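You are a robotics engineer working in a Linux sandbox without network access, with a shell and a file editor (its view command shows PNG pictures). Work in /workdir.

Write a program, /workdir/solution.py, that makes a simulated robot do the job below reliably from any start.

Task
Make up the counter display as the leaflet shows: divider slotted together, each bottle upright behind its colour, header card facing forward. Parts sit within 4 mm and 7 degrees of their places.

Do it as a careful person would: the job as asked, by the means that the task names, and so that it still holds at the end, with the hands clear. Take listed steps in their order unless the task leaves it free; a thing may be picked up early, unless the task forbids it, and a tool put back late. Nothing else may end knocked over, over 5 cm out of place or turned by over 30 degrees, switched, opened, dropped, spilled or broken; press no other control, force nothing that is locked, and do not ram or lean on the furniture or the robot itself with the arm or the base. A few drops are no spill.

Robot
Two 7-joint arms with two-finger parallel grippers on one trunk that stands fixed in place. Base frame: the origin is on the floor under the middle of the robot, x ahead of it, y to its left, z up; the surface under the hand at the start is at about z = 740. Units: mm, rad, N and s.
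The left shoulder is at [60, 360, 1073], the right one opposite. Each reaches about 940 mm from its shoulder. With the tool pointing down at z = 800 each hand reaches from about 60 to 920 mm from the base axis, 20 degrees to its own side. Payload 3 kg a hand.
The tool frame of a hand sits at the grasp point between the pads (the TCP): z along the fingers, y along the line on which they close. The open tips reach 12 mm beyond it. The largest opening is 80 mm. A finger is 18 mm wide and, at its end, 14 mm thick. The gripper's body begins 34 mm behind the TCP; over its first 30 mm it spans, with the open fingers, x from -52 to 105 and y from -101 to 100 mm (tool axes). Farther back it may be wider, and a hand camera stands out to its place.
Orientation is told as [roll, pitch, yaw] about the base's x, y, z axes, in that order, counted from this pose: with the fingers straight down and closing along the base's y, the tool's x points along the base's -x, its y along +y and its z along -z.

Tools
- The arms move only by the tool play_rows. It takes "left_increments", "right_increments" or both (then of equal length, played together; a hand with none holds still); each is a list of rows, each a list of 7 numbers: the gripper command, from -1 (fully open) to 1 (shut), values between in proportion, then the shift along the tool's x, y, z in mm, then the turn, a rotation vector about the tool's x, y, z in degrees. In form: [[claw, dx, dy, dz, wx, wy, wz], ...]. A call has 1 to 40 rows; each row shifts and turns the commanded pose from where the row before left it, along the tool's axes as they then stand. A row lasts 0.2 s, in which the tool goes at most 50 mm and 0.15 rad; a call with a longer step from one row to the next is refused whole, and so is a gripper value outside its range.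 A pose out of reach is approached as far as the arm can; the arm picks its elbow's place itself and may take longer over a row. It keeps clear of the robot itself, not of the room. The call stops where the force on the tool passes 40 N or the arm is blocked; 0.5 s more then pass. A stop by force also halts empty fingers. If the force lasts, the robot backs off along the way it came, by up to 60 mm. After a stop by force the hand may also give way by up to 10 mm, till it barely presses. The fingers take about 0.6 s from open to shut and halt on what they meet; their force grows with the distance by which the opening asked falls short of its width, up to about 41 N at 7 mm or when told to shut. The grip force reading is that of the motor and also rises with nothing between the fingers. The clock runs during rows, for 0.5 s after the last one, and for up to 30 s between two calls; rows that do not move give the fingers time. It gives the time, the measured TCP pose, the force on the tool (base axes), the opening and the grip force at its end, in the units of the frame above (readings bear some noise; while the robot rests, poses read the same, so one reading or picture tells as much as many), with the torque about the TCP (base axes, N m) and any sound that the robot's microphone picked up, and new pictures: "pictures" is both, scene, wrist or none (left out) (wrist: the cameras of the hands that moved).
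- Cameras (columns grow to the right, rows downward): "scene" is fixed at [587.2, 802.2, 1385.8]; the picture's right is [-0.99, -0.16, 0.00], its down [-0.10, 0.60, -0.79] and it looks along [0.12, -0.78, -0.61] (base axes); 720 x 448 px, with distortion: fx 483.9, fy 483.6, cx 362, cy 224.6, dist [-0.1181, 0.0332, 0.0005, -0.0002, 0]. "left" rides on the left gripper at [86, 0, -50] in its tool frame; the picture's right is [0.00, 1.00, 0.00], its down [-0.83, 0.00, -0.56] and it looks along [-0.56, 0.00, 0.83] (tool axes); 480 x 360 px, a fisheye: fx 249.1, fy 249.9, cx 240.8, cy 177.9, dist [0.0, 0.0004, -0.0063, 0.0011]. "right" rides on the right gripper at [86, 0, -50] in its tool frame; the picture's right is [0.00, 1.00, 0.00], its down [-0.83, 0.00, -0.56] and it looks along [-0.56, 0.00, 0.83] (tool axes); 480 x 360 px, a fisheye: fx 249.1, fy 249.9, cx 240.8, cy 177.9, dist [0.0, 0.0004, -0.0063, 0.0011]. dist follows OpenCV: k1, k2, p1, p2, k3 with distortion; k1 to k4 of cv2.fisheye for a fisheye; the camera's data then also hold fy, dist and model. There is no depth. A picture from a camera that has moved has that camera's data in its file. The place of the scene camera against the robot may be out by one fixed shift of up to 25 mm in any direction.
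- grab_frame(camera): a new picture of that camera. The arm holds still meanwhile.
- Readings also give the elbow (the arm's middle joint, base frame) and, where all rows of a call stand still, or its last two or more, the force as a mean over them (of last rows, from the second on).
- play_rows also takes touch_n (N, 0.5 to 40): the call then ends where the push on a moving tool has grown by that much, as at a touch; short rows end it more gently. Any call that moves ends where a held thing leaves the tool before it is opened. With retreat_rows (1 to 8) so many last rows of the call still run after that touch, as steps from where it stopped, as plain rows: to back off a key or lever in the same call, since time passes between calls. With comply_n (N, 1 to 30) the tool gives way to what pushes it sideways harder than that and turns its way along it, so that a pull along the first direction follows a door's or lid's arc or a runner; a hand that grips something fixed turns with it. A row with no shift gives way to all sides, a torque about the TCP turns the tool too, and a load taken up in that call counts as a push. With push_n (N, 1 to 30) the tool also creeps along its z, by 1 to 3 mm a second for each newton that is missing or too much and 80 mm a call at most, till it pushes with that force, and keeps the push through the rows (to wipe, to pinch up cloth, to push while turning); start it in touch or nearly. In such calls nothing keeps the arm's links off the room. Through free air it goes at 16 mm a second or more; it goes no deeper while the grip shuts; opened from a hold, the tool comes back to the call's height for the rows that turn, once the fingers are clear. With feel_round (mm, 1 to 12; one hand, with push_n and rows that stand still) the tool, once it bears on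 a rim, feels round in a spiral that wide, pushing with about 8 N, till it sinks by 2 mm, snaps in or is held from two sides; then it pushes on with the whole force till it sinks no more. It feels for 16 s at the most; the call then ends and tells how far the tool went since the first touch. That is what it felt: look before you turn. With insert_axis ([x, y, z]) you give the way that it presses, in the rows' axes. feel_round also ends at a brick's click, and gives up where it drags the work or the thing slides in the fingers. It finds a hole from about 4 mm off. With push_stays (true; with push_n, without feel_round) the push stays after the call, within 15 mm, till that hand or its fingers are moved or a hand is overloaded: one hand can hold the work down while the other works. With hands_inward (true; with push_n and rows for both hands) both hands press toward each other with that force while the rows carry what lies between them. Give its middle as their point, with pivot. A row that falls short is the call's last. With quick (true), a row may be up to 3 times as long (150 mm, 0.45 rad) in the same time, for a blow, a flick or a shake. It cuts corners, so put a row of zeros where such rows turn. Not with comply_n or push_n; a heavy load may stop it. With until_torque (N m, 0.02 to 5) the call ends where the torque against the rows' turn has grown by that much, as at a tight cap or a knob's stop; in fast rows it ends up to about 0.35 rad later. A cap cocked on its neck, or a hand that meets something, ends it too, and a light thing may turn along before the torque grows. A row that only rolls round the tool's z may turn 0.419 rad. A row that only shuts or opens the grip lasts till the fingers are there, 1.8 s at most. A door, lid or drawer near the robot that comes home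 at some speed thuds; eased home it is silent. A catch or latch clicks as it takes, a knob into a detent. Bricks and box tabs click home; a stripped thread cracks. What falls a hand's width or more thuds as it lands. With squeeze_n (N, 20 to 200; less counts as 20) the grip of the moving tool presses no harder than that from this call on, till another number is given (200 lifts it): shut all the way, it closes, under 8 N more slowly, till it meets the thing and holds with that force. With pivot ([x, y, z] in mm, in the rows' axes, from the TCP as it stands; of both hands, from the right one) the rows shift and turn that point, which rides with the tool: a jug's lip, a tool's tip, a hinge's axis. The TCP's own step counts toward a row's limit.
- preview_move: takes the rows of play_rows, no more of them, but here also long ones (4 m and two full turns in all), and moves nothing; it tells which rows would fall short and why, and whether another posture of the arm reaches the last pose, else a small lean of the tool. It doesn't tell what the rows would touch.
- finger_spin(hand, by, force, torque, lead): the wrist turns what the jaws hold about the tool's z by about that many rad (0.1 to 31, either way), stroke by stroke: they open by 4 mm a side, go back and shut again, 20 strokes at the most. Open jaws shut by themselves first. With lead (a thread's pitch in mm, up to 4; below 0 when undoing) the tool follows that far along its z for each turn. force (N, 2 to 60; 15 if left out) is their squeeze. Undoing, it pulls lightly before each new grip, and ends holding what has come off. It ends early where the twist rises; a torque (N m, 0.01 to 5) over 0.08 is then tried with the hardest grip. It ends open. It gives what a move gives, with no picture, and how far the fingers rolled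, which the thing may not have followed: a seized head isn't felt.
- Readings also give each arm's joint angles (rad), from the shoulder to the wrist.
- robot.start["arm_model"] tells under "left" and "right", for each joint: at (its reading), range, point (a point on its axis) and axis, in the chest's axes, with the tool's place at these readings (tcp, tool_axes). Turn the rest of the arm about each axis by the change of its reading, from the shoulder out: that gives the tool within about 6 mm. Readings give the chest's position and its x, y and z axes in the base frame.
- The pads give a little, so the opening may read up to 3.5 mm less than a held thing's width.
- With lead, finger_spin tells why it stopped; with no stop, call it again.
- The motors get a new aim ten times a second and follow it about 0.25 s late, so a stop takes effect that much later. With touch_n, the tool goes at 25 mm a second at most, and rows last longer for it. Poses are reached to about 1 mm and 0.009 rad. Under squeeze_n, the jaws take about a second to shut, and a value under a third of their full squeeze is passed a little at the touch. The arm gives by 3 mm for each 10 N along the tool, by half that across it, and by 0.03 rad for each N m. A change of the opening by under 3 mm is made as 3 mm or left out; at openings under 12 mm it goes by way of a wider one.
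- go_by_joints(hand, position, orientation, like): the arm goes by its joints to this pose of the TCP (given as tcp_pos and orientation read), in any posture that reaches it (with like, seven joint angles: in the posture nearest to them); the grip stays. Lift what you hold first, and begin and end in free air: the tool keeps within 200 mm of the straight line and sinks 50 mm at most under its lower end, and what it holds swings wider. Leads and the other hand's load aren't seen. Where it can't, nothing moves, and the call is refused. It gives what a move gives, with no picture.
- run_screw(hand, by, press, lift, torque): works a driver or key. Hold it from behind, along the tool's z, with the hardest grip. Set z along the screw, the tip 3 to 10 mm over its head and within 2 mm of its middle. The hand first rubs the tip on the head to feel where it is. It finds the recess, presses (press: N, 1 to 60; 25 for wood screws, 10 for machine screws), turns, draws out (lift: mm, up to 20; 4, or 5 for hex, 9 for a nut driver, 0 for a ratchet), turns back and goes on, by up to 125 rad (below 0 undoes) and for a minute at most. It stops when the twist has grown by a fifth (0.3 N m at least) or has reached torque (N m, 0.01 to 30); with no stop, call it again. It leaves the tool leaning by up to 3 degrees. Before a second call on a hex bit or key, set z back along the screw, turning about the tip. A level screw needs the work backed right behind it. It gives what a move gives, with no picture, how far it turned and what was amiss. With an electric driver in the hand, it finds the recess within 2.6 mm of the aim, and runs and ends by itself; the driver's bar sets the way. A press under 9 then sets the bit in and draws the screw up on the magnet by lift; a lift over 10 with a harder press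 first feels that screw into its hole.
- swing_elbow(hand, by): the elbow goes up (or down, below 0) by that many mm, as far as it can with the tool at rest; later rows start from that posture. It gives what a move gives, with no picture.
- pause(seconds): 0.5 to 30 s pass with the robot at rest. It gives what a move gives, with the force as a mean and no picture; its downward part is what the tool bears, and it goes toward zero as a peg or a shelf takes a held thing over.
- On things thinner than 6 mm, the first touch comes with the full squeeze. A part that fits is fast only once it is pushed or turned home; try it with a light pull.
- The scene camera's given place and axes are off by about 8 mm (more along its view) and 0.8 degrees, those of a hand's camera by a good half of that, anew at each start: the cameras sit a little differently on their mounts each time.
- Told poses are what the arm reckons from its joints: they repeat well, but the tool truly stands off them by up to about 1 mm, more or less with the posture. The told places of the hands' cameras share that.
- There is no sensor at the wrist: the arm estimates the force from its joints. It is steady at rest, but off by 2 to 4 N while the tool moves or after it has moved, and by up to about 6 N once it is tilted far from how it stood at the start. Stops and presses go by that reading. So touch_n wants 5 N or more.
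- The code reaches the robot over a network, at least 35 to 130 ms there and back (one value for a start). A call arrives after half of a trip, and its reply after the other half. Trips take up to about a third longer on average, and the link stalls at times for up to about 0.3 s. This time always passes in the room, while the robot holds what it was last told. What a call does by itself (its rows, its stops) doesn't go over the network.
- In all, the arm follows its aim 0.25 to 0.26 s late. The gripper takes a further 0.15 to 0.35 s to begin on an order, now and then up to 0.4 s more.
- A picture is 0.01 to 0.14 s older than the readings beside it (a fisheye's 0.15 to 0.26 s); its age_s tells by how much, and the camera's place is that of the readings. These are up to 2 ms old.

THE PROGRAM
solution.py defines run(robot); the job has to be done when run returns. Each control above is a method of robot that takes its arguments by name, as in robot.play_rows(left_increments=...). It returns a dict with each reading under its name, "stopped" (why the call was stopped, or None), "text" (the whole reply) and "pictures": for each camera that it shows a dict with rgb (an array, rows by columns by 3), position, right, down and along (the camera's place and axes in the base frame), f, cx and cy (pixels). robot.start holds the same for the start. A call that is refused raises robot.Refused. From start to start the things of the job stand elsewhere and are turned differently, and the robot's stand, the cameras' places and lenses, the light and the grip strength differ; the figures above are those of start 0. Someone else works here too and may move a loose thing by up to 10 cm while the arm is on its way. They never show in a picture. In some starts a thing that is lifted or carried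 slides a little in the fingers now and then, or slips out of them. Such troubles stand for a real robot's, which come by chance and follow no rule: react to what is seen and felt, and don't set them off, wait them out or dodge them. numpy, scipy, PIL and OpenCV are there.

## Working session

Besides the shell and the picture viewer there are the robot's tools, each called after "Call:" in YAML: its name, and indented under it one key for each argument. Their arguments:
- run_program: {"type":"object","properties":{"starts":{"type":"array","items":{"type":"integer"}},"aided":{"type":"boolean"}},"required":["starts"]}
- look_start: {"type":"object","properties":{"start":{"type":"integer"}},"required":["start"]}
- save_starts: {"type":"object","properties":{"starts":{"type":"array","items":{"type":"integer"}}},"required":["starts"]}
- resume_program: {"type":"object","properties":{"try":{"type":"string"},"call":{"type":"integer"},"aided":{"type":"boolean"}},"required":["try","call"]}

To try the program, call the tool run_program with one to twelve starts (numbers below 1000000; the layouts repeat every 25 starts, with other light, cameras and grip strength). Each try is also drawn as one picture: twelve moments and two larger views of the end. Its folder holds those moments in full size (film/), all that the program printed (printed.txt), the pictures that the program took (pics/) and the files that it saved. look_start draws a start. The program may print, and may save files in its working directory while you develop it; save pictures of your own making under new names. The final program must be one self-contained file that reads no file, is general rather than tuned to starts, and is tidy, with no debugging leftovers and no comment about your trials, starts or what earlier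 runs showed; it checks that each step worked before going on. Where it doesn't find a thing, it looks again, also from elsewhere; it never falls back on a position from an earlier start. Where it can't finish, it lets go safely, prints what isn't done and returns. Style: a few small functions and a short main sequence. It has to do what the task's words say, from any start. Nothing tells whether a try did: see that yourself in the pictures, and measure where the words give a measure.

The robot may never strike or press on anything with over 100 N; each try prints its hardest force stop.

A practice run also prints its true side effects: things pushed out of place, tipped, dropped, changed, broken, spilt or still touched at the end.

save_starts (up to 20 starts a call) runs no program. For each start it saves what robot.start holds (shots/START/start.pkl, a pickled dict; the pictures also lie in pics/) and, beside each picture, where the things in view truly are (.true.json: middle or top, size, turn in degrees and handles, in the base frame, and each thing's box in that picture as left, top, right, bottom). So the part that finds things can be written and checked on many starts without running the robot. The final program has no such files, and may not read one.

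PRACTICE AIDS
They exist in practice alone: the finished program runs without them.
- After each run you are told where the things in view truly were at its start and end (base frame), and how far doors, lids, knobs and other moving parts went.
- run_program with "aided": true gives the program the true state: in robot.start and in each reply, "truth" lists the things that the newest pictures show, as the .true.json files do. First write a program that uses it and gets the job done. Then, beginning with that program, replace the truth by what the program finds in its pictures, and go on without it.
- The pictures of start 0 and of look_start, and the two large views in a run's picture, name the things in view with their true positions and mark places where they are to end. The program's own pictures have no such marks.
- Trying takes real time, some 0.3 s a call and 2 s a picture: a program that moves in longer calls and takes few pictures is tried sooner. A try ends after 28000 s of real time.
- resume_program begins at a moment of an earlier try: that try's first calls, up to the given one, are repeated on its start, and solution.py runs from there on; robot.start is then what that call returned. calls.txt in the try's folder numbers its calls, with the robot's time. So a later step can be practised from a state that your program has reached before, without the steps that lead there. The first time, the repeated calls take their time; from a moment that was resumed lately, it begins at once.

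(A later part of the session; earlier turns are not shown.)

```bash
cd /workdir && cat src/p5*.py src/p6*.py
```

```text
# ---------------------------------------------------------------- what is where

class Holder:
    """The box or the stand: its pose, and the poses in its frame of the parts that are in it."""

    def __init__(self, name, shape, pattern):
        self.name, self.shape, self.pattern = name, shape, pattern
        self.place = self.home = self.settled = None
        self.parts, self.shifted = {}, False

    def contents(self, but=None):
        return [(CARDS.get(name, BOTTLE), self.place @ local) for name, local in self.parts.items() if name != but]

    def things(self, but=None):
        return [(self.shape, self.place)] * (self is not but) + self.contents(but)


class Bottle:
    def __init__(self, colour, place):
        self.colour, self.place = colour, place

    def middle(self):
        return self.place @ pose(z=57)


class Scene:
    """What is known of the table."""

    def __init__(self):
        self.box, self.stand = Holder('box', BOX, BOX_PATTERN), Holder('stand', STAND, STAND_PATTERN)
        self.stand.parts = {name: pose(0, y, 8) for name, y in zip(CARDS, SLOTS)}
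        self.bottles, self.misses, self.handled, self.homes = [], [], set(), {}
        self.labels, self.spots, self.fixtures = None, None, np.empty((0, 3))

    def missing(self, colour):
        """How many bottles of this colour are neither in the box nor known to be on the table."""
        placed = [self.labels[cell[1]] for cell in self.box.parts if cell not in CARDS]
        return len(ROWS) - (placed + [bottle.colour for bottle in self.bottles]).count(colour)

    def loose(self, but=None):
        return [(BOTTLE, bottle.place) for bottle in self.bottles if bottle is not but]

    def things(self, but=None):
        """Everything as (shape, pose) pairs, but for one holder, part or bottle."""
        return self.box.things(but) + self.stand.things(but) + self.loose(but)

    def obstacles(self, but=None):
        return np.r_[cloud(self.things(but)), self.fixtures]


def cloud(things):
    """Points that stand for these (shape, pose) pairs as obstacles."""
    return np.concatenate([np.empty((0, 3)), *(apply(place, shape.points[::1 if shape is BOTTLE else 5])
                                               for shape, place in things)])


def crowding(room, places, obstacles):
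    """How deep the obstacle points reach into the room at each of these poses."""
    centres = places[..., :2, 3].reshape(-1, 2)
    near = obstacles[((obstacles[:, :2] > centres.min(0) - 190) & (obstacles[:, :2] < centres.max(0) + 190)).all(1)]
    local = (near - places[..., None, :3, 3]) @ places[..., :3, :3]
    return room.depth(local).max(-1, initial=0)


def trouble(arm, hands, obstacles, lift=0, margin=0):
    """0 for hand poses that the arm reaches, also that much higher, without touching anything."""
    hands = np.asarray(hands)
    low_enough = obstacles[obstacles[:, 2] > hands[..., 2, 3].min() - 45]
    wrist_room = np.linalg.norm(low_enough - arm.wrist(hands)[..., None, :], axis=-1).min(-1, initial=70)
    return (np.maximum(arm.strain(hands, margin), arm.strain(pose(z=lift) @ hands, margin))
            + crowding(HAND_ROOM, hands, low_enough) + 70 - wrist_room)


def facing(arm, place):
    """This place, turned along the arm's bearing."""
    return pose(*place[:3, 3], yaw=arm.bearing(place))


def low_way(arm, scene, target):
    """Hand poses that take the load to above the target, rising no sooner and no higher than the things in its way ask."""
    obstacles, room, height = scene.obstacles(), LOAD_ROOMS[arm.load], arm.aim[2, 3]
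    level, way = np.array([arm.aim, *arm.way(arm.aim, at_height(target, height), 25)]), []
    for index in range(1, len(level)):
        for needed in np.arange(height, 1090, 8):
            ahead = np.array([at_height(hand, needed) for hand in level[index - 1:index + 2]])
            loads = ahead @ arm.in_hand
            if (min(apply(load, room.points)[:, 2].min() for load in loads) > TABLE - 6
                    and crowding(HAND_ROOM, ahead, obstacles).max() == crowding(room, loads, obstacles).max() == 0):
                break
        if index == len(level) - 1:
            needed = max(needed, target[2, 3])
        if needed > height + 1:
            way += [at_height(level[index - 1], each) for each in (height, needed)[index == 1:]]
            height = needed
    return [arm.within_reach(hand) for hand in (*way, at_height(level[-1], height))]


def open_spot(arm, scene):
    """A pose for the held card on the nearest open table, and one from which the other hand's camera faces it there."""
    helper, shape, obstacles = arm.other, arm.load, scene.obstacles()
    lane = np.array([pose(x, 0, 32) for x in (-shape.half_length, 0, shape.half_length)])
    room = np.minimum(KDTree(obstacles[:, :2]).query(scene.spots)[0], scene.spots[:, 0] - scene.spots[0, 0] + 80)
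    lack = shape.half_length + 60 - room
    costs = np.linalg.norm(scene.spots - (arm.aim @ arm.in_hand)[:2, 3], axis=1) + 6 * np.maximum(lack, 0)
    for spot in scene.spots[costs.argsort()]:
        sight = facing(helper, pose(*spot, TABLE))
        place, eye = sight @ pose(yaw=-100), sight @ pose(-250, 0, 260, pitch=-30)
        if helper.strain(eye) == 0 and trouble(arm, place @ lane, obstacles, 210).max() == 0:
            return place, eye
    raise Unfinished('there is no open spot that both arms reach')


def card_places(name):
    """The poses in the box that will do for this card."""
    return [PLACES[name]] if name == 'header' else [PLACES[name], PLACES[name] @ pose(yaw=180)]


def cell_places(row, column):
    """The poses of a bottle in a cell that put the fingers between its neighbours, the camera in front first."""
    return [pose(COLUMNS[column], ROWS[row], FLOOR, yaw=yaw) for yaw in (45, 135, -45, -135)]


def entries(shape, places):
    """For each of these poses in the box, the hand poses that put a thing there: at the end, and tipped on the way in."""
    tipped = pose(z=30, pitch=4 * np.sign(GRIPS[shape][0, 3]))
    return np.array([[place @ GRIPS[shape], place @ tipped @ GRIPS[shape]] for place in places])


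def jobs_at_box(scene, left, right):
    """For each arm, the hand poses in the box's frame that it still needs, as groups of equally good choices."""
    cards = [entries(CARDS[name], (card_places(name) * 2)[:2]) for name in CARDS if name not in scene.box.parts]
    cells = [entries(BOTTLE, cell_places(row, column)[:2])[:, :1] for row in (0, 1) for column in (0, 3)]
    return (left, np.array(cards)), (right, np.array(cells))


def between(start, end, count=7):
    first, last = numbers(start), numbers(end)
    last[YAW] = first[YAW] + wrap(last[YAW] - first[YAW])
    return np.array([pose(*each) for each in np.linspace(first, last, count)])


WALL_GRIPS = [pose(x, y, z, yaw=yaw + turn) for turn in (0, 180) for x, y, z, yaw in (
    *((x, -49, 47, 0) for x in COLUMNS[[1, 2, 0, 3]]), *((x, y, 47, 90) for x in (-91, 91) for y in ROWS),
    *((x, 49, 63, 0) for x in COLUMNS))]


def box_drag(arms, start, end, obstacles):
    """An arm and a grip on a wall by which the box can be slid from start to end, or None."""
    way = between(start, end)
    squeezed = crowding(BOX_ROOM, way, obstacles)
    if squeezed.max() > squeezed[0] + 1:
        return None
    for grip, arm in itertools.product(WALL_GRIPS, arms):
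        hands = way @ grip
        if np.ptp(arm.twist(hands)) < 180 and arm.strain(hands).max() == 0 and trouble(arm, hands, obstacles, 130).max() == 0:
            return arm, grip
    return None


def plan_box(scene, left, right, obstacles):
    """The least move of the box after which both arms have reach and room to fill it.

    Gives the trouble that remains, the box's pose, and the arm and grip that slide it there (none: it stays).
    """
    needs, free = jobs_at_box(scene, left, right), [arm for arm in (left, right) if not arm.load]
    start = scene.box.place
    x, y, _, _, _, yaw = numbers(start)
    front = cloud([(BOX, scene.box.home), (STAND, scene.stand.home), *scene.loose()])[:, 0].min() - 40

    def remaining(box):
        return (sum(trouble(arm, box @ hands, obstacles, 120, 6).max(2).min(1).max() for arm, hands in needs)
                + max(front - apply(box, BOX.points[::20])[:, 0].min(), 0))

    best, least = (start, ()), remaining(start) - 4
    moves = grid(np.arange(-260, 21, 10), np.arange(-200, 201, 10), np.arange(-90, 91, 15))
    efforts = (np.hypot(*moves.T[:2]) + 0.8 * np.abs(moves[:, 2])) / 40
    for effort, (dx, dy, turn) in zip(np.sort(efforts), moves[efforts.argsort()]):
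        if effort >= least:
            break
        if max(np.hypot(x + dx - arm.shoulder[0], y + dy - arm.shoulder[1]) for arm in (left, right)) > 800:
            continue
        box = pose(x + dx, y + dy, TABLE, yaw=yaw + turn)
        if effort + sum(arm.strain(box @ hands, 6).max(2).min(1).max() for arm, hands in needs) < least:
            cost = effort + remaining(box)
            if cost < least and (drag := box_drag(free, start, box, obstacles)):
                best, least = (box, drag), cost
    log('plan', numbers(best[0] @ inverse(pose(x, y, TABLE)))[5] - yaw, (best[0] - start)[:2, 3], remaining(best[0]))  #D
    return remaining(best[0]), *best


def plan_stand(stand, left):
    """Where the stand has to be, drawn along its length, for the left arm to reach all that is in it."""
    grips = np.array([place @ GRIPS[HEADER] for place in (pose(0, SLOTS[4], 8), HEADER_ASIDE)])
    for pull in (0, *range(20, 220, 10)):
        place = stand.place @ pose(y=-pull)
        if left.strain(pose(z=120) @ place @ grips).max() <= (0 if pull else 5):
            break
    return place


def cap_grip(lean):
    """The hand on a bottle's cap, leaning so far from its axis, with the fingertips clear of the bottle's shoulder."""
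    angle = np.radians(abs(lean))
    return pose(z=81.5 + 12 * np.cos(angle) + 9 * np.sin(angle), pitch=lean)


def bottle_grip(arm, place, obstacles):
    """The best hand pose for a bottle at this pose, and its drawback: 0 for the best kind of grip without trouble.

    A standing bottle is best taken from above; for a far one the hand leans toward the robot. A lying one is best
    taken aslant from its tip, since it can then be stood up at once, and else from above.
    """
    if is_upright(place):
        options = [(lean / 100, facing(arm, place) @ pose(yaw=turn) @ cap_grip(lean)) for lean in range(0, 45, 5)
                   for turn in ((180, 165, 195, 150, 210) if lean else (0, 30, -30, 60, -60, 90, -90))]
    else:
        aslant = pose(z=1.5) @ place @ cap_grip(-45)
        options = [(2 * (abs(arm.twist(aslant)) > 110), aslant),
                   *((1, place @ pose(z=z, pitch=-90) @ pose(yaw=turn)) for z in (50, 25, 90) for turn in (0, 180))]
    drawbacks, hands = map(np.array, zip(*options))
    drawbacks = drawbacks + trouble(arm, hands, obstacles, 50)
    return hands[drawbacks.argmin()], drawbacks.min()


def resting_places(arm, spot):
    """The poses on a spot that the load can be given: upright if the hold allows, else a bottle's tip toward the robot."""
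    spot = facing(arm, pose(*spot, TABLE))
    if arm.in_hand[2, 2] > 0.5:
        return [spot @ pose(yaw=turn) for turn in (heading(arm.aim) - arm.bearing(arm.aim), 0, 180)]
    return [spot @ pose(yaw=turn) @ (LYING if arm.load is BOTTLE else FLAT) for turn in (180, 135, 225)]


def free_place(arm, scene, near, keep_from):
    """Where to put the load down, so that the hand has room now and a bottle is easily taken again later."""
    obstacles = scene.obstacles()
    footprints = KDTree(obstacles[:, :2])
    for spot in sorted(scene.spots, key=lambda spot: np.linalg.norm(spot - near[:2, 3])):
        if any(np.linalg.norm(spot - other[:2, 3]) < 220 for other in keep_from):
            continue
        for place in resting_places(arm, spot):
            if (footprints.query(apply(place, arm.load.points)[:, :2])[0].min() > 25
                    and trouble(arm, arm.holding(place), obstacles, 50) == 0
                    and (arm.load is not BOTTLE or bottle_grip(arm, place, obstacles)[1] == 0)):
                return place
    raise Unfinished('there is no free spot on the table')

# ---------------------------------------------------------------- finding things

def over(arm, place, height, turn=0):
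    """A pose from which the arm's camera looks down on this place."""
    return arm.within_reach(pose(*place[:2, 3], height, yaw=heading(place) + turn))


def locate(view, shape, place, blockers, free=ON_TABLE):
    """Fits a yellow or brown thing that stands near this pose. Gives the pose and how well its outline matches."""
    place = search_edges(view, shape, place, {X: 14, Y: 14, YAW: 4}, blockers, by_colour=True)
    place, quality = fit(view, shape, place, free, blockers, by_colour=True)
    return fit(view, shape, place, free, blockers)[0], quality


def reach(arm, scene, hand):
    """Takes the hand to this pose, keeping what it carries low over the table."""
    if arm.load and not arm.is_near(hand):
        arm.other.park()
        arm.go(*low_way(arm, scene, hand), hand, step=25)
    else:
        arm.travel(hand)


def look_round(arm, *holders):
    """Views that cover the arm's half of the table, and the ground close round these holders."""
    views, turn = [], next(arm.glances)
    hands = [pose(x, y * arm.outward, 1080, yaw=turn) for x, y in ((480, 330), (720, 330), (720, 100), (480, 100))]
    hands += [over(arm, facing(arm, holder.place), 1060, turn + side) for holder in holders for side in (90, -90)]
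    arm.get_ready(80)
    for hand in hands:
        arm.travel(hand)
        views.append(arm.look())
    return views


def whole_table(views):
    return Plan(views, (280, -640), (1060, 660), 5)


def erase(views, things):
    for view, thing in itertools.product(views, things):
        view.erase(*thing)


def list_bottles(scene, views, yaws=()):
    """Notes the loose bottles that these views show, the clearest of each colour."""
    scene.bottles = []
    for colour, place in whole_table(views).bottles(yaws):
        is_fixture = (np.linalg.norm(scene.fixtures[:, :2] - apply(place, (0, 0, 57))[:2], axis=1) < 12).any()
        if scene.missing(colour) and not is_fixture and sum(apart(place, miss) < 25 for miss in scene.misses) < 2:
            scene.bottles.append(Bottle(colour, place))


def survey(left, right, scene):
    """Finds the stand, the box and the bottles, and calibrates both cameras on the box."""
    views = {arm: look_round(arm) for arm in (left, right)}
    all_views = views[left] + views[right]
    for holder in (scene.stand, scene.box):
        holder.place, score = whole_table(all_views).best(holder.pattern, np.arange(-180, 180, 4))
        log(holder.name, numbers(holder.place), score)  #D
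        if score < 0.5:
            raise Setback(f'the {holder.name} is not in sight')
        erase(all_views, holder.things())
    list_bottles(scene, all_views)
    first, second = (calibrate_camera(arm, scene, views[arm]) for arm in (right, left))
    if abs(heading(inverse(first) @ second)) > 90:
        raise Setback("the box's front can't be told from its back")
    list_bottles(scene, all_views)
    if len(scene.bottles) < 2:
        raise Setback('the bottles are not in sight')
    map_table(scene, all_views)
    search(left, scene, scene.stand)
    scene.box.home, scene.stand.home = scene.box.place, scene.stand.place


def map_table(scene, views):
    """Notes the fixtures, the spots where things can be put down, and where the bottles that aren't needed belong."""
    places = np.array([place[:2, 3] for _, place in scene.things()])
    (front, right), (back, left) = places.min(0), places.max(0)
    fixtures = whole_table(views).fixtures()
    scene.fixtures = fixtures[(fixtures[:, 0] > front + 100) & (BOX_ROOM.depth(apply(inverse(scene.box.place), fixtures)) < -25)]
    scene.spots = grid(np.arange(front, back, 15), np.arange(right - 40, left + 170, 15))
    scene.homes = {bottle.colour: bottle.place for bottle in scene.bottles if bottle.colour not in COLOURS}


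def sight_box(views, box, blockers):
    """Fits the box in view after view, each time from what the earlier ones have shown.

    Gives the summed quality of the sightings, the camera's mounting error, the box's pose and the misfit.
    """
    mount, misfit, sightings, qualities = np.eye(4), np.inf, {}, {}
    for view in views * 2:
        view.camera = view.told @ mount
        seen, qualities[view] = locate(view, BOX, box, blockers, range(6))
        points = view.outline(BOX, seen, blockers)[0][::4]
        sightings.pop(view, None)
        if qualities[view] > 0.8 and len(points) > 60:
            sightings[view] = view, points, view.project(apply(seen, points))
            mount, box, misfit = calibrate(list(sightings.values()), box)
    log('sight', np.array(list(qualities.values())), len(sightings))  #D
    return sum(qualities[view] for view in sightings), mount, box, misfit


def calibrate_camera(arm, scene, far_views):
    """Looks at the box from four sides to learn how the camera sits. Gives the box's pose, the right way round."""
    box, views = scene.box, []
    blockers = scene.things(but=box)
    for turn, side, height in ((100, 35, 890), (35, -35, 1040), (-35, 35, 890), (-100, -35, 1040)):
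        hand = arm.within_reach(facing(arm, box.place) @ pose(z=height - TABLE, yaw=turn * arm.outward) @ pose(y=side))
        if crowding(HAND_ROOM, hand, cloud(blockers)) > 0:
            hand[2, 3] = 940
        arm.travel(hand)
        views.append(arm.look())
    views = sorted(views, key=lambda view: -view.told[2, 3]) + far_views
    quality, mount, place, misfit = max((sight_box(views, box.place @ pose(yaw=turn), blockers) for turn in (0, 180)),
                                        key=lambda result: result[0])
    log('mount', numbers(mount), 'box', numbers(place), quality, misfit)  #D
    if quality < 4 or misfit > 1:
        raise Setback(f"the {arm.side} camera's pictures of the box don't agree")
    arm.mount, box.place = mount, place
    for view in views:
        view.camera = view.told @ mount
    return place


def measure(arm, scene, holder, view, place):
    """Where the view shows the box or the stand near this pose, and how sure that is."""
    holder.place, before = place, holder.place
    blockers = scene.things(but=holder) + arm.carried()
    holder.place = before
    place, _ = locate(view, holder.shape, place, blockers)
    return place, agreement(view, holder.shape, place, blockers)


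def search(arm, scene, holder):
    """Looks for the box or the stand from high up, all round the place where it was last seen."""
    views, (x, y, _, _, _, yaw) = [], numbers(holder.place)
    for turn in (0, 50, -50, 100, -100):
        arm.travel(over(arm, facing(arm, holder.place), 1060, turn))
        views.append(arm.look())
        views[-1].blockers += arm.carried()
        erase(views[-1:], [thing for other in (scene.box, scene.stand) if other is not holder for thing in other.things()])
        patch = Plan(views, (x - 260, y - 260), (x + 260, y + 260), 4)
        guesses = holder.place, patch.best(holder.pattern, yaw + np.arange(-45, 46, 3))[0]
        place, sureness = best(measure(arm, scene, holder, views[-1], guess) for guess in guesses)
        log('search', holder.name, numbers(place)[[0, 1, 5]], sureness)  #D
        if sureness > 0.65:
            holder.place = place
            return
    raise Unfinished(f'the {holder.name} is not in sight')


def confirm(arm, scene, holder, hand):
    """Goes to this hand pose and measures the box or the stand from there. Gives the view."""
    for doubt in (0.55, 0):
        reach(arm, scene, hand)
        view, expected = arm.look(), holder.place
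        place, sureness = measure(arm, scene, holder, view, expected)
        log('confirm', holder.name, numbers(place)[[0, 1, 5]], 'moved', numbers(inverse(expected) @ place)[[0, 1, 5]], sureness)  #D
        if sureness >= doubt and apart(place, expected) < 7:
            holder.place = place
            return view
        search(arm, scene, holder)
        if apart(holder.place, expected) > 5:
            break
    raise Setback(f'the {holder.name} is not where it was')


def find_card(arm, scene, holder, name, spot, turn, spans):
    """Measures a card in the box or the stand from above a spot in its frame. Tells whether it is there."""
    shape = CARDS[name]
    arm.get_ready(80)
    for glance in (0, 20, -20):
        hand = over(arm, holder.place @ holder.parts[name] @ spot, 1030 if shape is HEADER else 940, turn + glance)
        view, expected = confirm(arm, scene, holder, hand), holder.place @ holder.parts[name]
        blockers = scene.things(but=name)
        place, quality = fit(view, shape, search_edges(view, shape, expected, spans, blockers), sorted({Y, *spans}), blockers)
        log('find_card', name, numbers(inverse(holder.place) @ place), quality)  #D
        if quality > 0.45:
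            if abs((inverse(expected) @ place)[0, 3]) < 2.5:
                place = shifted(place, [X], -(inverse(expected) @ place)[0, 3])
            holder.parts[name] = inverse(holder.place) @ place
            return True
    return False


def find_fallen(arm, scene, name):
    """Looks for a strip that lies flat on the table. Gives it as a thing of its own, with its top toward -y."""
    shape = CARDS[name]
    corners = zip(apply(FLAT, shape.low), apply(FLAT, shape.high))
    strip = Holder(name, Blocks(*(np.transpose(pair).ravel() for pair in corners)), flat_pattern(shape))
    views = look_round(arm, scene.box, scene.stand)
    erase(views, scene.things())
    strip.place, score = whole_table(views).best(strip.pattern, np.arange(0, 180, 5))
    log('fallen', numbers(strip.place), score)  #D
    if shape is HEADER or score < 0.5:
        raise Setback(f'the {name} was dropped and does not lie where it can be picked up')
    view = confirm(arm, scene, strip, over(arm, facing(arm, strip.place), 900))
    log('sides', [fit(view, strip.shape, strip.place @ pose(yaw=turn), ON_TABLE, scene.things())[1] for turn in (0, 180)])  #D
    strip.place = best(fit(view, strip.shape, strip.place @ pose(yaw=turn), ON_TABLE, scene.things()) for turn in (0, 180))[0]
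    return strip


def read_labels(arms, scene):
    """The colours on the box's front, from its -x end."""
    patches = [grid(x + np.arange(-12, 13, 3), [-51.5], np.arange(33, 42, 2)) for x in COLUMNS]
    hues = [np.empty((0, 2))] * len(patches)
    for turn in (0, 35, -35, 60, -60):
        hand = scene.box.place @ pose(y=-50, yaw=90 + turn) @ pose(-60, 0, 200)
        arm = min(arms, key=lambda arm: arm.strain(hand))
        view = confirm(arm, scene, scene.box, arm.within_reach(hand))
        for index, patch in enumerate(patches):
            points = apply(scene.box.place, patch)
            points = points[view.sees(points, scene.things())]
            if len(points):
                hues[index] = np.r_[hues[index], hue_of(sample(view.smooth, view.project(points)[None])[0])]
        if min(map(len, hues)) > 15:
            seen = [np.median(each, axis=0) for each in hues]
            log('labels', np.array(seen).ravel() * 100)  #D
            return min(itertools.permutations(COLOURS),
                       key=lambda order: np.square(np.subtract(seen, [HUES[colour] for colour in order])).sum())
    raise Unfinished("the colours on the box can't be read")


def find_bottles(arm, scene):
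    """Looks over the table anew for the loose bottles, standing or lying."""
    views = look_round(arm, scene.box)
    erase(views, scene.box.things() + scene.stand.things())
    list_bottles(scene, views, range(0, 360, 15))


def measure_bottle(view, colour, place, blockers, span):
    """Where the view shows a bottle near this pose, and how well it matches (0 if the colour is another)."""
    spans = {X: span, Y: span} if is_upright(place) else {Y: span, Z: span, ROLL: span * 0.7}
    for share in (1, 0.3):
        place = search_edges(view, BOTTLE, place, {axis: share * limit for axis, limit in spans.items()}, blockers)
    place, quality = fit(view, BOTTLE, place, list(spans), blockers)
    log('  bottle', colour, place[:2, 3], quality, view.share(colour, apply(place, ring(10, 88))))  #D
    return place, quality * (view.share(colour, apply(place, ring(10, 88))) > 0.6)


def find_bottle(arm, scene, bottle, hand):
    """Measures a loose bottle from this hand pose."""
    arm.travel(hand)
    view, guesses = arm.look(), [bottle.place]
    if not is_upright(bottle.place):
        guesses.append(bottle.middle() @ pose(roll=180) @ pose(z=-57))
    place, quality = best(measure_bottle(view, bottle.colour, guess, scene.things(but=bottle), 14) for guess in guesses)
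    if quality < 0.42:
        scene.misses.append(bottle.place)
        find_bottles(arm, scene)
        raise Setback(f'a {bottle.colour} bottle is not where it was')
    bottle.place = place


def is_filled(arm, scene, cell):
    """Whether a bottle of the right colour is seen to stand in this cell."""
    box = scene.box
    arm.open(48)
    for height in (45, 100):
        view = confirm(arm, scene, box, box.place @ box.parts[cell] @ GRIPS[BOTTLE] @ pose(z=height))
        expected = box.place @ box.parts[cell]
        place, quality = measure_bottle(view, scene.labels[cell[1]], expected, scene.things(but=cell), 4)
        if quality > 0.35 and apart(place, expected) < 5:
            return True
    return False
```

```bash
cd /workdir && cat src/p7*.py
```

```text
# ---------------------------------------------------------------- handling

def close_on(arm, hand, thickness):
    """Comes down along the fingers onto this pose and grips something that thick."""
    start, gap = arm.aim, 40 * (1 - arm.claw)
    arm.go(hand @ pose(z=(inverse(hand) @ start)[2, 3]), step=15)
    if arm.move(hand, step=10, touch_n=8):
        arm.open(0)
        if max(thickness - 4, 1) < arm.gap < thickness + 1.5:
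            return
        arm.open(gap)
    arm.go(start, step=15)
    raise Setback('a grip missed')


def let_go(arm, gap, clearance):
    arm.open(gap)
    arm.load = None
    arm.go(arm.aim @ pose(z=clearance), step=12)


def touch_down(arm, scene, near, keep_from=()):
    """Lowers the load onto the free spot nearest to one place and well away from others. Gives its pose there."""
    place = free_place(arm, scene, near, keep_from)
    log('set down', numbers(arm.holding(place)))  #D
    reach(arm, scene, pose(z=40 if arm.load in CARDS.values() else 14) @ arm.holding(place))
    arm.move(pose(z=-6) @ arm.holding(place), step=4, touch_n=5)
    return place


def set_down(arm, scene, near, keep_from=()):
    place = touch_down(arm, scene, near, keep_from)
    let_go(arm, arm.gap + 21, 45)
    return place


# ---------------------------------------------------------------- the box and the stand

def grip_holder(arm, scene, holder, grip, thickness):
    """Grips what is at this pose in the frame of the box or the stand, after a last look from just above it."""
    arm.open(thickness + 19)
    confirm(arm, scene, holder, holder.place @ grip @ pose(z=35))
    close_on(arm, holder.place @ grip, thickness)


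def slide(arm, scene, holder, goal, grip, thickness):
    """Slides the box or the stand over the table."""
    confirm(arm, scene, holder, over(arm, holder.place, 945, heading(grip)))
    grip_holder(arm, scene, holder, grip, thickness)
    arm.move(*(between(holder.place, goal)[1:] @ grip), step=14)
    place = arm.pose @ inverse(grip)
    holder.place, holder.shifted = pose(*place[:2, 3], TABLE, yaw=heading(place)), True
    let_go(arm, thickness + 19, 35)
    confirm(arm, scene, holder, over(arm, holder.place, 945, heading(grip)))


def place_box(left, right, scene):
    """Slides the box to where both arms can work in it, after taking bottles out of its way."""
    stand = scene.stand
    on_stand = [(STAND, pose()), (HEADER, HEADER_ASIDE), *((CARDS[name], local) for name, local in stand.parts.items())]
    stand_things = [(shape, base @ local) for shape, local in on_stand for base in (stand.place, plan_stand(stand, left))]
    for cleared in range(4):
        remaining, place, drag = plan_box(scene, left, right, np.r_[cloud(scene.loose() + stand_things), scene.fixtures])
        if remaining < 6 or cleared == 3 or right.load:
            break
        bottle = min(scene.bottles, key=lambda each: apart(each.place, place))
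        move_bottle(right, scene, bottle, bottle.place, keep_from=[place])
    if drag:
        slide(drag[0], scene, scene.box, place, drag[1], 3)
    scene.box.settled = scene.box.place


def keep_box_in_reach(left, right, scene):
    if apart(scene.box.place, scene.box.settled) > 15:
        place_box(left, right, scene)


def pull_stand(arm, scene):
    """Draws the stand toward the arm, if the header is out of reach."""
    goal = plan_stand(scene.stand, arm)
    if apart(goal, scene.stand.place) > 10:
        slide(arm, scene, scene.stand, goal, pose(0, SLOTS[0], 48), 3)


def stand_back(arm, scene):
    """Slides the empty stand back to where it stood."""
    if scene.stand.shifted and not scene.stand.parts and apart(scene.stand.place, scene.stand.home) > 25:
        slide(arm, scene, scene.stand, scene.stand.home, pose(0, SLOTS[0], 26), 19)


# ---------------------------------------------------------------- the cards

def take_card(arm, scene, name):
    stand, shape = scene.stand, CARDS[name]
    if not find_card(arm, scene, stand, name, pose(-20 if shape is HEADER else 10, -15), 45, {X: 8, ROLL: 3}):
        del stand.parts[name]
        raise Setback(f'the {name} is not in its slot')
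    grip_holder(arm, scene, stand, stand.parts[name] @ GRIPS[shape], 3)
    x, _, z, _, pitch, _ = numbers(inverse(arm.pose) @ stand.place @ stand.parts[name])
    arm.load, arm.in_hand = shape, pose(x, 0, z, pitch=pitch)


def header_aside(arm, scene):
    """Slides the header along its slot, out of the way of the hand that takes the strips."""
    stand = scene.stand
    if 'header' not in stand.parts:
        raise Unfinished('the header is not in its slot')
    take_card(arm, scene, 'header')
    lifted, aside = pose(0, SLOTS[4], 15), HEADER_ASIDE @ pose(z=1, roll=-1)
    way = lifted @ pose(stand.parts['header'][0, 3]), lifted @ pose(-80), aside
    arm.move(*(arm.holding(stand.place @ local) for local in way), step=8)
    released, expected = arm.pose @ arm.in_hand, stand.place
    let_go(arm, 22, 35)
    stand.parts['header'] = HEADER_ASIDE @ pose(roll=-2)
    search(arm, scene, stand)
    if apart(stand.place, expected) > 5:
        stand.parts['header'], stand.shifted = inverse(stand.place) @ released, True
        raise Setback('the stand moved along with the header')


def pinch_flat(arm, scene, strip):
    """Takes a strip that lies flat by its long edges, with a light grip."""
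    shape = CARDS[strip.name]
    turns = [pose(yaw=turn) for turn in (0, 180)]
    grips = np.array([turn @ pose(x, 0, 12) for turn in turns for x in ((-21, -28) if shape is SHORT else (22, -22))])
    troubles = trouble(arm, strip.place @ grips, scene.obstacles(), 60)
    log('pinch', troubles)  #D
    if troubles.min() > 12:
        raise Unfinished(f'the {strip.name} was dropped where the hand has no room')
    grip = grips[troubles.argmin()]
    arm.open(76)
    confirm(arm, scene, strip, strip.place @ grip @ pose(z=70))
    arm.go(strip.place @ grip @ pose(z=8), step=15)
    arm.move(strip.place @ grip @ pose(z=-5), step=1, touch_n=5)
    arm.go(arm.aim @ pose(z=0.5))
    arm.open(0, squeeze_n=20)
    if not 54 < arm.gap < 60:
        let_go(arm, 76, 60)
        raise Setback('a grip missed')
    arm.load, arm.in_hand = shape, inverse(grip) @ FLAT @ pose(yaw=heading(grip))


def turn_upright(arm, scene):
    """Has the other hand take the flat strip by its end and turn it upright, and takes it back from above."""
    helper, shape = arm.other, arm.load
    end = pose(shape.half_length - 4, 0, 12, pitch=90) @ pose(yaw=180)
    meeting = pose(520, 60 * arm.outward, 1010, yaw=-90 * arm.outward)
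    reach(arm, scene, meeting)
    hand, in_hand = arm.pose @ arm.in_hand @ end, inverse(GRIPS[shape] @ pose(z=12))
    helper.open(24)
    helper.go(hand @ pose(z=200), hand @ pose(z=45))
    try:
        close_on(helper, hand, 3)
        helper.load, helper.in_hand = shape, inverse(end)
        let_go(arm, 80, 130)
        helper.go(helper.holding(meeting @ in_hand), step=20)
        arm.open(22, squeeze_n=200)
        close_on(arm, meeting, 3)
        arm.load, arm.in_hand = shape, in_hand
    finally:
        let_go(helper, 24, 45)
        helper.go(helper.aim @ pose(z=180))
        helper.park()


def is_held_deep(arm, view):
    """Whether the held strip's top edge, which passes close by the camera, shows at full width against the dark pads."""
    pixels = view.project(apply(arm.pose, grid([-10], np.arange(-13, 13.1, 0.2), [-9, -5, -1]))).reshape(-1, 3, 2)
    red = uniform_filter1d(sample(view.smooth, pixels)[..., 0] * (sample(view.warmth, pixels) > 0.2), 3, axis=0)
    darkest, brightest = (extreme(red, 25, axis=0, mode='constant') for extreme in (minimum_filter1d, maximum_filter1d))
    pads = np.percentile(sample(view.smooth, pixels)[..., 0], 20, axis=0)
    return (darkest > np.maximum(1.5 * pads, 0.85 * brightest)).any()


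def finds_corner(arm, view):
    """Measures the held card by its lower corner against the table. Tells whether that is about where it should be."""
    along, across = np.arange(-9, 9, 0.1), np.arange(-5, 5.1, 0.1)
    points = apply(arm.pose @ arm.in_hand, grid(along - arm.load.half_length, across, [0]))
    warmth = sample(view.warmth, view.project(points).reshape(len(along), -1, 2))
    ridge = warmth.max(1)
    rise = ridge[20:] - ridge[:-20]
    if ridge[0] > -0.1 or rise.max() < 0.35:
        log('no corner', ridge[0], rise.max())  #D
        return False
    inside = warmth[rise.argmax() + 20]
    x, y = along[rise.argmax() + 10], across[inside > (inside.max() + ridge[0]) / 2].mean()
    log('corner', x, y, rise.max(), ridge[0])  #D
    arm.in_hand = arm.in_hand @ pose(x, y)
    return True


def seen_from_side(arm, scene, eye):
    """How the held card sits between the fingers, as the other hand's camera shows it from this pose."""
    helper, shape = arm.other, arm.load
    helper.swing(eye)
    view = helper.look()
    helper.park()
    view.blockers += [(hand_in_view(arm.gap), arm.pose), *scene.things()]
    guesses = (search_edges(view, shape, arm.pose @ pose(pitch=pitch) @ inverse(GRIPS[shape]), {X: 24, Z: 24, PITCH: 4})
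               for pitch in np.arange(-12, 91, 6) * -np.sign(GRIPS[shape][0, 3]))
    place, quality = best(fit(view, shape, guess, (X, Z, PITCH)) for guess in guesses)
    usual = fit(view, shape, search_edges(view, shape, arm.pose @ arm.in_hand, {X: 8, Z: 4, PITCH: 2}), (X, Z, PITCH))
    log('from side', numbers(inverse(arm.pose) @ place @ GRIPS[shape])[[0, 2, 4]], quality, 'near', numbers(inverse(arm.pose) @ usual[0] @ GRIPS[shape])[[0, 2, 4]], usual[1])  #D
    return inverse(arm.pose) @ (usual[0] if usual[1] > quality - 0.08 or quality < 0.4 else place)


def roll_level(arm, place):
    """Sets a card that has slid on its lowest corner and rolls it level about that, so that it turns between the fingers.

    Tells whether it then stands at this pose on the table.
    """
    tilt, gripped = np.degrees(np.arctan2(arm.in_hand[0, 2], arm.in_hand[2, 2])), inverse(arm.in_hand)[:3, 3]
    corner = pose(np.sign(tilt) * arm.load.half_length)
    tilted = (place @ corner @ pose(angle / 4, pitch=angle) @ inverse(corner) for angle in np.linspace(tilt, 0, 9))
    way = [pose(*apply(card, gripped), yaw=heading(place)) for card in tilted]
    arm.go(at_height(way[0], arm.aim[2, 3]), pose(z=12) @ way[0], step=25)
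    arm.move(*way, step=5, touch_n=16)
    snap(arm.other)  #D
    return apart(arm.pose, way[-1]) < 5 and not arm.move(pose(z=-9) @ way[-1], step=2, touch_n=9)


def grip_afresh(arm, scene):
    """Looks at the held card from the side. If it has slid, stands it between barely open fingers and grips it anew.

    Tells whether that was needed.
    """
    (place, eye), grip = open_spot(arm, scene), GRIPS[arm.load]
    for count in range(5):
        reach(arm, scene, at_height(place @ grip, TABLE + 240))
        arm.in_hand = seen_from_side(arm, scene, eye)
        x, _, z, _, pitch, _ = numbers(arm.in_hand @ grip)
        if abs(x) < 7 and abs(z) < 4 and abs(pitch) < 2.5:
            arm.in_hand = pose(x) @ inverse(grip)
            return count > 0
        if roll_level(arm, place):
            arm.open(8)
            arm.move(place @ grip, step=4, touch_n=8)
            arm.open(0)
            arm.in_hand = inverse(arm.pose) @ place
    raise Unfinished("a card doesn't stay straight between the fingers")


# Ways into the box as (x, y, z, pitch) of a card's leading lower corner, counted from where it ends. That corner dips
# in first and finds its wall. A short strip straddles the long one beside its notch until it is in, so that this
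# can't fall. The header finds the box's raised back.
WAYS_IN = {LONG: [(-5, 0, 54, 4), (-5, 0, 39, 4), (5.5, 0, 39, 4), (5.5, 0, 39, 0), (4.5, 0, 33, 0), (4, 0, 3, 0)],
           SHORT: [(0, 9, 61, 4), (0, 9, 50, 4), (-2.5, 9, 48, 4), (-2.5, 9, 43, 4), (3.5, 9, 43, 4), (3.5, 9, 43, 0),
                   (3.2, 9, 35, 0), (2, 0, 35, 0), (2, 0, 3, 0)],
           HEADER: [(-4.5, -2.5, 64, 2), (-4.5, -2.5, 49, 2), (-4.5, 3.5, 49, 2), (-4.5, 3, 42, 2), (3.5, 2.5, 42, 2),
                    (3, 2.5, 42, 0), (1.5, 1, 35, 0), (1, 0.5, 3, 0)]}

# Where a card is held, counted from its place, for the camera to have a good view of it and of the box.
CARD_LOOKOUTS = {LONG: pose(-55, 0, 196), SHORT: pose(-55, 0, 126), HEADER: pose(0, 35, 125)}


def aim_card(arm, scene, view, local):
    """The pose at which the held card is to stand. For a short strip, that follows the long one as the view shows it."""
    box = scene.box
    if arm.load is not SHORT:
        return box.place @ local
    expected, blockers = box.place @ PLACES['long strip'], scene.things(but='long strip') + arm.carried()
    place, quality = fit(view, LONG, search_edges(view, LONG, expected, {Y: 3}, blockers), ON_TABLE, blockers)
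    log('long', numbers(inverse(expected) @ place), quality)  #D
    if quality < 0.4:
        raise Setback("the long strip doesn't stand")
    seen = inverse(box.place) @ place @ inverse(PLACES['long strip']) @ local
    return box.place @ pose(*(seen - local)[:2, 3].clip(-1.5, 1.5)) @ local


def lower_card(arm, place):
    """Lowers the held card into the box, with a halt at each bend of its way. Tells whether it came down to the floor."""
    end = np.sign(GRIPS[arm.load][0, 3])
    corner = pose(end * arm.load.half_length)
    way = [arm.holding(place @ corner @ pose(end * x, y, z, pitch=end * pitch) @ inverse(corner))
           for x, y, z, pitch in WAYS_IN[arm.load]]
    arm.go(at_height(way[0], arm.aim[2, 3]), step=15)
    if arm.move(pose(z=10) @ way[0], step=15, touch_n=7):
        snap(arm)  #D
        if arm.move(*np.repeat(way, 3, 0)[2:-2], step=5, touch_n=11 if arm.load is HEADER else 7):
            arm.move(pose(z=-9) @ way[-1], step=1.5, touch_n=5)
    log('seated', numbers(inverse(place) @ arm.pose @ arm.in_hand))  #D
    return (inverse(place) @ arm.pose @ arm.in_hand)[2, 3] < 9


def across_strip(arm):
    """How the brightness changes across the long strip's top between the fingers, in steps of 0.1 mm."""
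    view, offsets = arm.look(), np.arange(-80, 81) / 10
    pixels = view.project(apply(arm.pose @ arm.in_hand, grid(np.arange(-24, 40, 2), offsets, [58])))
    return np.gradient(sample(view.smooth, pixels.reshape(-1, len(offsets), 2)).mean((0, 2)))


def stand_free(arm):
    """Lets the long strip come to rest between barely open fingers, until it is seen to stay upright."""
    upright = across_strip(arm)
    for _ in range(4):
        arm.open(0)
        arm.open(4)
        arm.robot.pause(seconds=2)
        arm.open(8)
        shifts = [np.correlate(across_strip(arm), upright, 'same').argmax() - len(upright) // 2 for _ in range(3)]
        log('tilt', shifts)  #D
        if np.abs(shifts).max() < 12 and np.ptp(shifts) < 6:
            return


def easiest(arm, scene, shape, places):
    """Of these poses in the box, the one at which the hand has the most reach and room."""
    obstacles = np.r_[cloud(scene.stand.things() + scene.loose()), scene.fixtures]
    troubles = trouble(arm, scene.box.place @ entries(shape, places), obstacles, 120).max(1)
    return places[(troubles + np.arange(len(places)) / 100).argmin()]


def insert_card(arm, scene, name):
    """Lowers the held card into its place. If it has slid or is blocked, it is gripped afresh for another try."""
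    box, shape, is_wary = scene.box, CARDS[name], True
    local = easiest(arm, scene, shape, card_places(name))
    for aside in (0, 0, 0, 1, -1, 0, 1, -1):
        view = confirm(arm, scene, box, arm.within_reach(arm.holding(box.place @ local @ CARD_LOOKOUTS[shape])))
        has_corner = shape is not LONG and finds_corner(arm, view)
        looks_right = has_corner if shape is HEADER else is_held_deep(arm, view)
        log('looks right', looks_right)  #D
        if looks_right or not is_wary:
            place = aim_card(arm, scene, view, local) @ pose(aside, aside * (shape is HEADER))
            box.parts[name] = local
            if lower_card(arm, place):
                if shape is LONG:
                    stand_free(arm)
                return let_go(arm, 16, 35)
            del box.parts[name]
            arm.rise(arm.aim[2, 3] + 65, step=4)
        is_wary = grip_afresh(arm, scene) or looks_right
    raise Unfinished(f"the {name} doesn't go in")


def put_card(arm, scene, name):
    """Takes a card from the stand, or from where it has fallen, lowers it into the box and checks that it is there."""
    box = scene.box
    if not box.parts:
        keep_box_in_reach(arm, arm.other, scene)
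    if name in scene.stand.parts:
        take_card(arm, scene, name)
        del scene.stand.parts[name]
    elif not arm.load and name not in box.parts:
        pinch_flat(arm, scene, find_fallen(arm, scene, name))
    if arm.load and arm.in_hand[2, 2] < 0.5:
        turn_upright(arm, scene)
    if arm.load:
        insert_card(arm, scene, name)
    turn = 45 if arm.twist(box.place @ box.parts[name]) < 0 else -45
    spot = inverse(box.parts[name]) @ pose(yaw=heading(box.parts[name]))
    if not find_card(arm, scene, box, name, spot, turn, {X: 3, Y: 4, YAW: 2}):
        del box.parts[name]
        raise Setback(f"the {name} isn't in its place")


# ---------------------------------------------------------------- the bottles

def grip_bottle(arm, scene, bottle):
    """Grips a loose bottle, after a last look from just above it."""
    arm.get_ready(48)
    find_bottle(arm, scene, bottle, over(arm, facing(arm, bottle.middle()), 930, 30 * (len(scene.misses) % 2)))
    hand, drawback = bottle_grip(arm, bottle.place, scene.obstacles(but=bottle))
    log('bottle grip', numbers(hand), drawback)  #D
    if drawback > 16:
        raise Unfinished(f'a {bottle.colour} bottle is out of reach or leaves the hand no room')
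    expected = bottle.place
    thickness = 28.8 if (inverse(expected) @ hand)[2, 3] > 80 else 40
    arm.open(thickness + 19.2)
    find_bottle(arm, scene, bottle, hand @ pose(z=45))
    if apart(bottle.place, expected) > 8:
        raise Setback('a bottle is not where it was')
    close_on(arm, bottle.place @ inverse(expected) @ hand, thickness)
    if is_upright(expected):
        expected = pose(*expected[:3, 3], yaw=heading(hand))
    arm.load, arm.in_hand = BOTTLE, inverse(hand) @ expected
    scene.bottles.remove(bottle)
    scene.handled.add(bottle.colour)


def move_bottle(arm, scene, bottle, near, keep_from):
    grip_bottle(arm, scene, bottle)
    bottle.place = set_down(arm, scene, near, keep_from)
    scene.bottles.append(bottle)


def stand_up(arm, scene, bottle):
    """Stands up a bottle that lies, after moving the neighbours that leave the hand no room."""
    for other in sorted(scene.bottles, key=lambda each: apart(each.middle(), bottle.middle()))[1:5]:
        if bottle_grip(arm, bottle.place, scene.obstacles(but=bottle))[1] < 3:
            break
        if is_upright(other.place) and apart(other.middle(), bottle.middle()) < 170:
            move_bottle(arm, scene, other, other.place, keep_from=[bottle.middle(), scene.box.place])
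    for _ in range(2):
        if not is_upright(bottle.place):
            move_bottle(arm, scene, bottle, bottle.middle(), keep_from=[scene.box.place])


def nearest_bottle(scene, colour):
    """The distance from the box of the nearest loose bottle of this colour, and that bottle."""
    return min(((apart(each.place, scene.box.place), each) for each in scene.bottles if each.colour == colour),
               key=lambda pair: pair[0], default=(np.inf, None))


def take_bottle(arm, scene, colour):
    """Takes a loose bottle of this colour so that it hangs straight below the hand. Any that have fallen are stood up."""
    if any(scene.missing(each) for each in COLOURS):
        find_bottles(arm, scene)
    for bottle in [each for each in scene.bottles if not is_upright(each.place)]:
        stand_up(arm, scene, bottle)
    _, bottle = nearest_bottle(scene, colour)
    if bottle is None:
        raise Setback(f'no {colour} bottle is in sight')
    grip_bottle(arm, scene, bottle)
    if not is_upright(arm.in_hand):
        bottle.place = set_down(arm, scene, bottle.place, keep_from=[scene.box.place])
        scene.bottles.append(bottle)
        grip_bottle(arm, scene, bottle)


def hangs_straight(arm, view):
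    """Measures how the held bottle sits between the fingers. Tells whether it still hangs straight."""
    held = arm.pose @ arm.in_hand
    guesses = (search_edges(view, BOTTLE, arm.pose @ pose(pitch=pitch) @ arm.in_hand, {X: 5, Y: 3, Z: 10})
               for pitch in range(-16, 17, 4))
    place, q = best(fit(view, BOTTLE, guess, (X, Y, Z, ROLL, PITCH)) for guess in guesses)
    log('bottle free', numbers(inverse(held) @ place), q)  #D
    is_straight = abs(numbers(inverse(held) @ place)[PITCH]) < 7
    if is_straight:
        place, q = fit(view, BOTTLE, search_edges(view, BOTTLE, held, {X: 3, Y: 2}), (X, Y))
    log('bottle_in_hand', numbers(inverse(arm.pose) @ place), q)  #D
    arm.in_hand = inverse(arm.pose) @ place
    return is_straight


def insert_bottle(arm, scene, cell):
    """Lowers the held bottle into its cell. If it has slid or is blocked, it is stood on the table to be gripped afresh."""
    box = scene.box
    local = easiest(arm, scene, BOTTLE, cell_places(*cell))
    views = (confirm(arm, scene, box, arm.holding(box.place @ local @ pose(z=z))) for z in (130, 70))
    arm.rise(TABLE + GRIPS[BOTTLE][2, 3] + 15)
    if hangs_straight(arm, arm.look()) and all(hangs_straight(arm, view) for view in views):
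        place, box.parts[cell] = box.place @ local, local
        if arm.move(*(arm.holding(place @ pose(z=z)) for z in (63, 4)), step=5, touch_n=7):
            arm.move(arm.holding(place @ pose(z=-5)), step=2, touch_n=5)
        log('seated', numbers(inverse(place) @ arm.pose @ arm.in_hand))  #D
        if (inverse(place) @ arm.pose @ arm.in_hand)[2, 3] < 12:
            return let_go(arm, 40, 45)
        del box.parts[cell]
        arm.rise(TABLE + 235, step=10)
    scene.bottles.append(Bottle(scene.labels[cell[1]], set_down(arm, scene, arm.pose, keep_from=[box.place])))
    raise Setback("a bottle doesn't go in")


def put_bottle(arm, scene, cell):
    """Stands a bottle of the colour that the label asks for in this cell, and checks that it is there."""
    box = scene.box
    if len(box.parts) < len(CARDS):
        keep_box_in_reach(arm.other, arm, scene)
    if cell not in box.parts:
        if not arm.load:
            take_bottle(arm, scene, scene.labels[cell[1]])
        insert_bottle(arm, scene, cell)
    if not is_filled(arm, scene, cell):
        del box.parts[cell]
        raise Setback("a bottle isn't in its cell")


def fill_row(arm, scene, row):
    """Fills a row, each time with the bottle that has the shortest way."""
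    find_bottles(arm, scene)
    while cells := [(row, column) for column in range(len(COLUMNS)) if (row, column) not in scene.box.parts]:
        persist(put_bottle, arm, scene, min(cells, key=lambda cell: nearest_bottle(scene, scene.labels[cell[1]])[0]))


def bottles_back(arm, scene):
    """Puts back a bottle that isn't needed, if it had to be moved."""
    for bottle in list(scene.bottles):
        home = scene.homes.get(bottle.colour, bottle.place)
        if bottle.colour in scene.handled and apart(bottle.place, home) > 25:
            move_bottle(arm, scene, bottle, home, keep_from=[])


# ---------------------------------------------------------------- the job

def persist(step, *arguments):
    """Does a step, anew after each setback."""
    for _ in range(6):
        try:
            return step(*arguments)
        except Setback as setback:
            reason = setback
            log('SETBACK', setback)  #D
    raise Unfinished(reason)


def make_up_display(left, right, scene):
    persist(survey, left, right, scene)
    persist(place_box, left, right, scene)
    persist(pull_stand, left, scene)
    scene.labels = persist(read_labels, (left, right), scene)
    log(scene.labels)  #D
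    persist(header_aside, left, scene)
    for name in ('long strip', 'short strip 1', 'short strip 2', 'short strip 3'):
        persist(put_card, left, scene, name)
    for row in range(len(ROWS)):
        fill_row(right, scene, row)
    persist(put_card, left, scene, 'header')


def clear_away(arm, scene):
    if arm.load:
        set_down(arm, scene, arm.pose, keep_from=[scene.box.place])
    arm.park()


def attempt(robot, step, *arguments):
    """Does a step, and says what kept it from its end."""
    try:
        step(*arguments)
    except (Unfinished, Setback, robot.Refused) as reason:
        print(f'Stopped: {reason}.')
        log('STOPPED', reason)  #D


def report(scene):
    cards = [f'the {name}' for name in CARDS if name not in scene.box.parts]
    bottles = len(ROWS) * len(COLUMNS) - sum(part not in CARDS for part in scene.box.parts)
    left_out = cards + [f'{bottles} of the bottles'] * (bottles > 0)
    print(f'Not in the display: {", ".join(left_out)}.' if left_out else 'The display is made up.')


def run(robot):
    left, right, scene = Arm(robot, 'left'), Arm(robot, 'right'), Scene()
    left.other, right.other = right, left
    attempt(robot, make_up_display, left, right, scene)
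    for arm in sorted((left, right), key=lambda arm: arm.load is None):
        attempt(robot, clear_away, arm, scene)
    attempt(robot, persist, stand_back, left, scene)
    attempt(robot, persist, bottles_back, right, scene)
    for arm in (left, right):
        attempt(robot, arm.park)
    report(scene)
```

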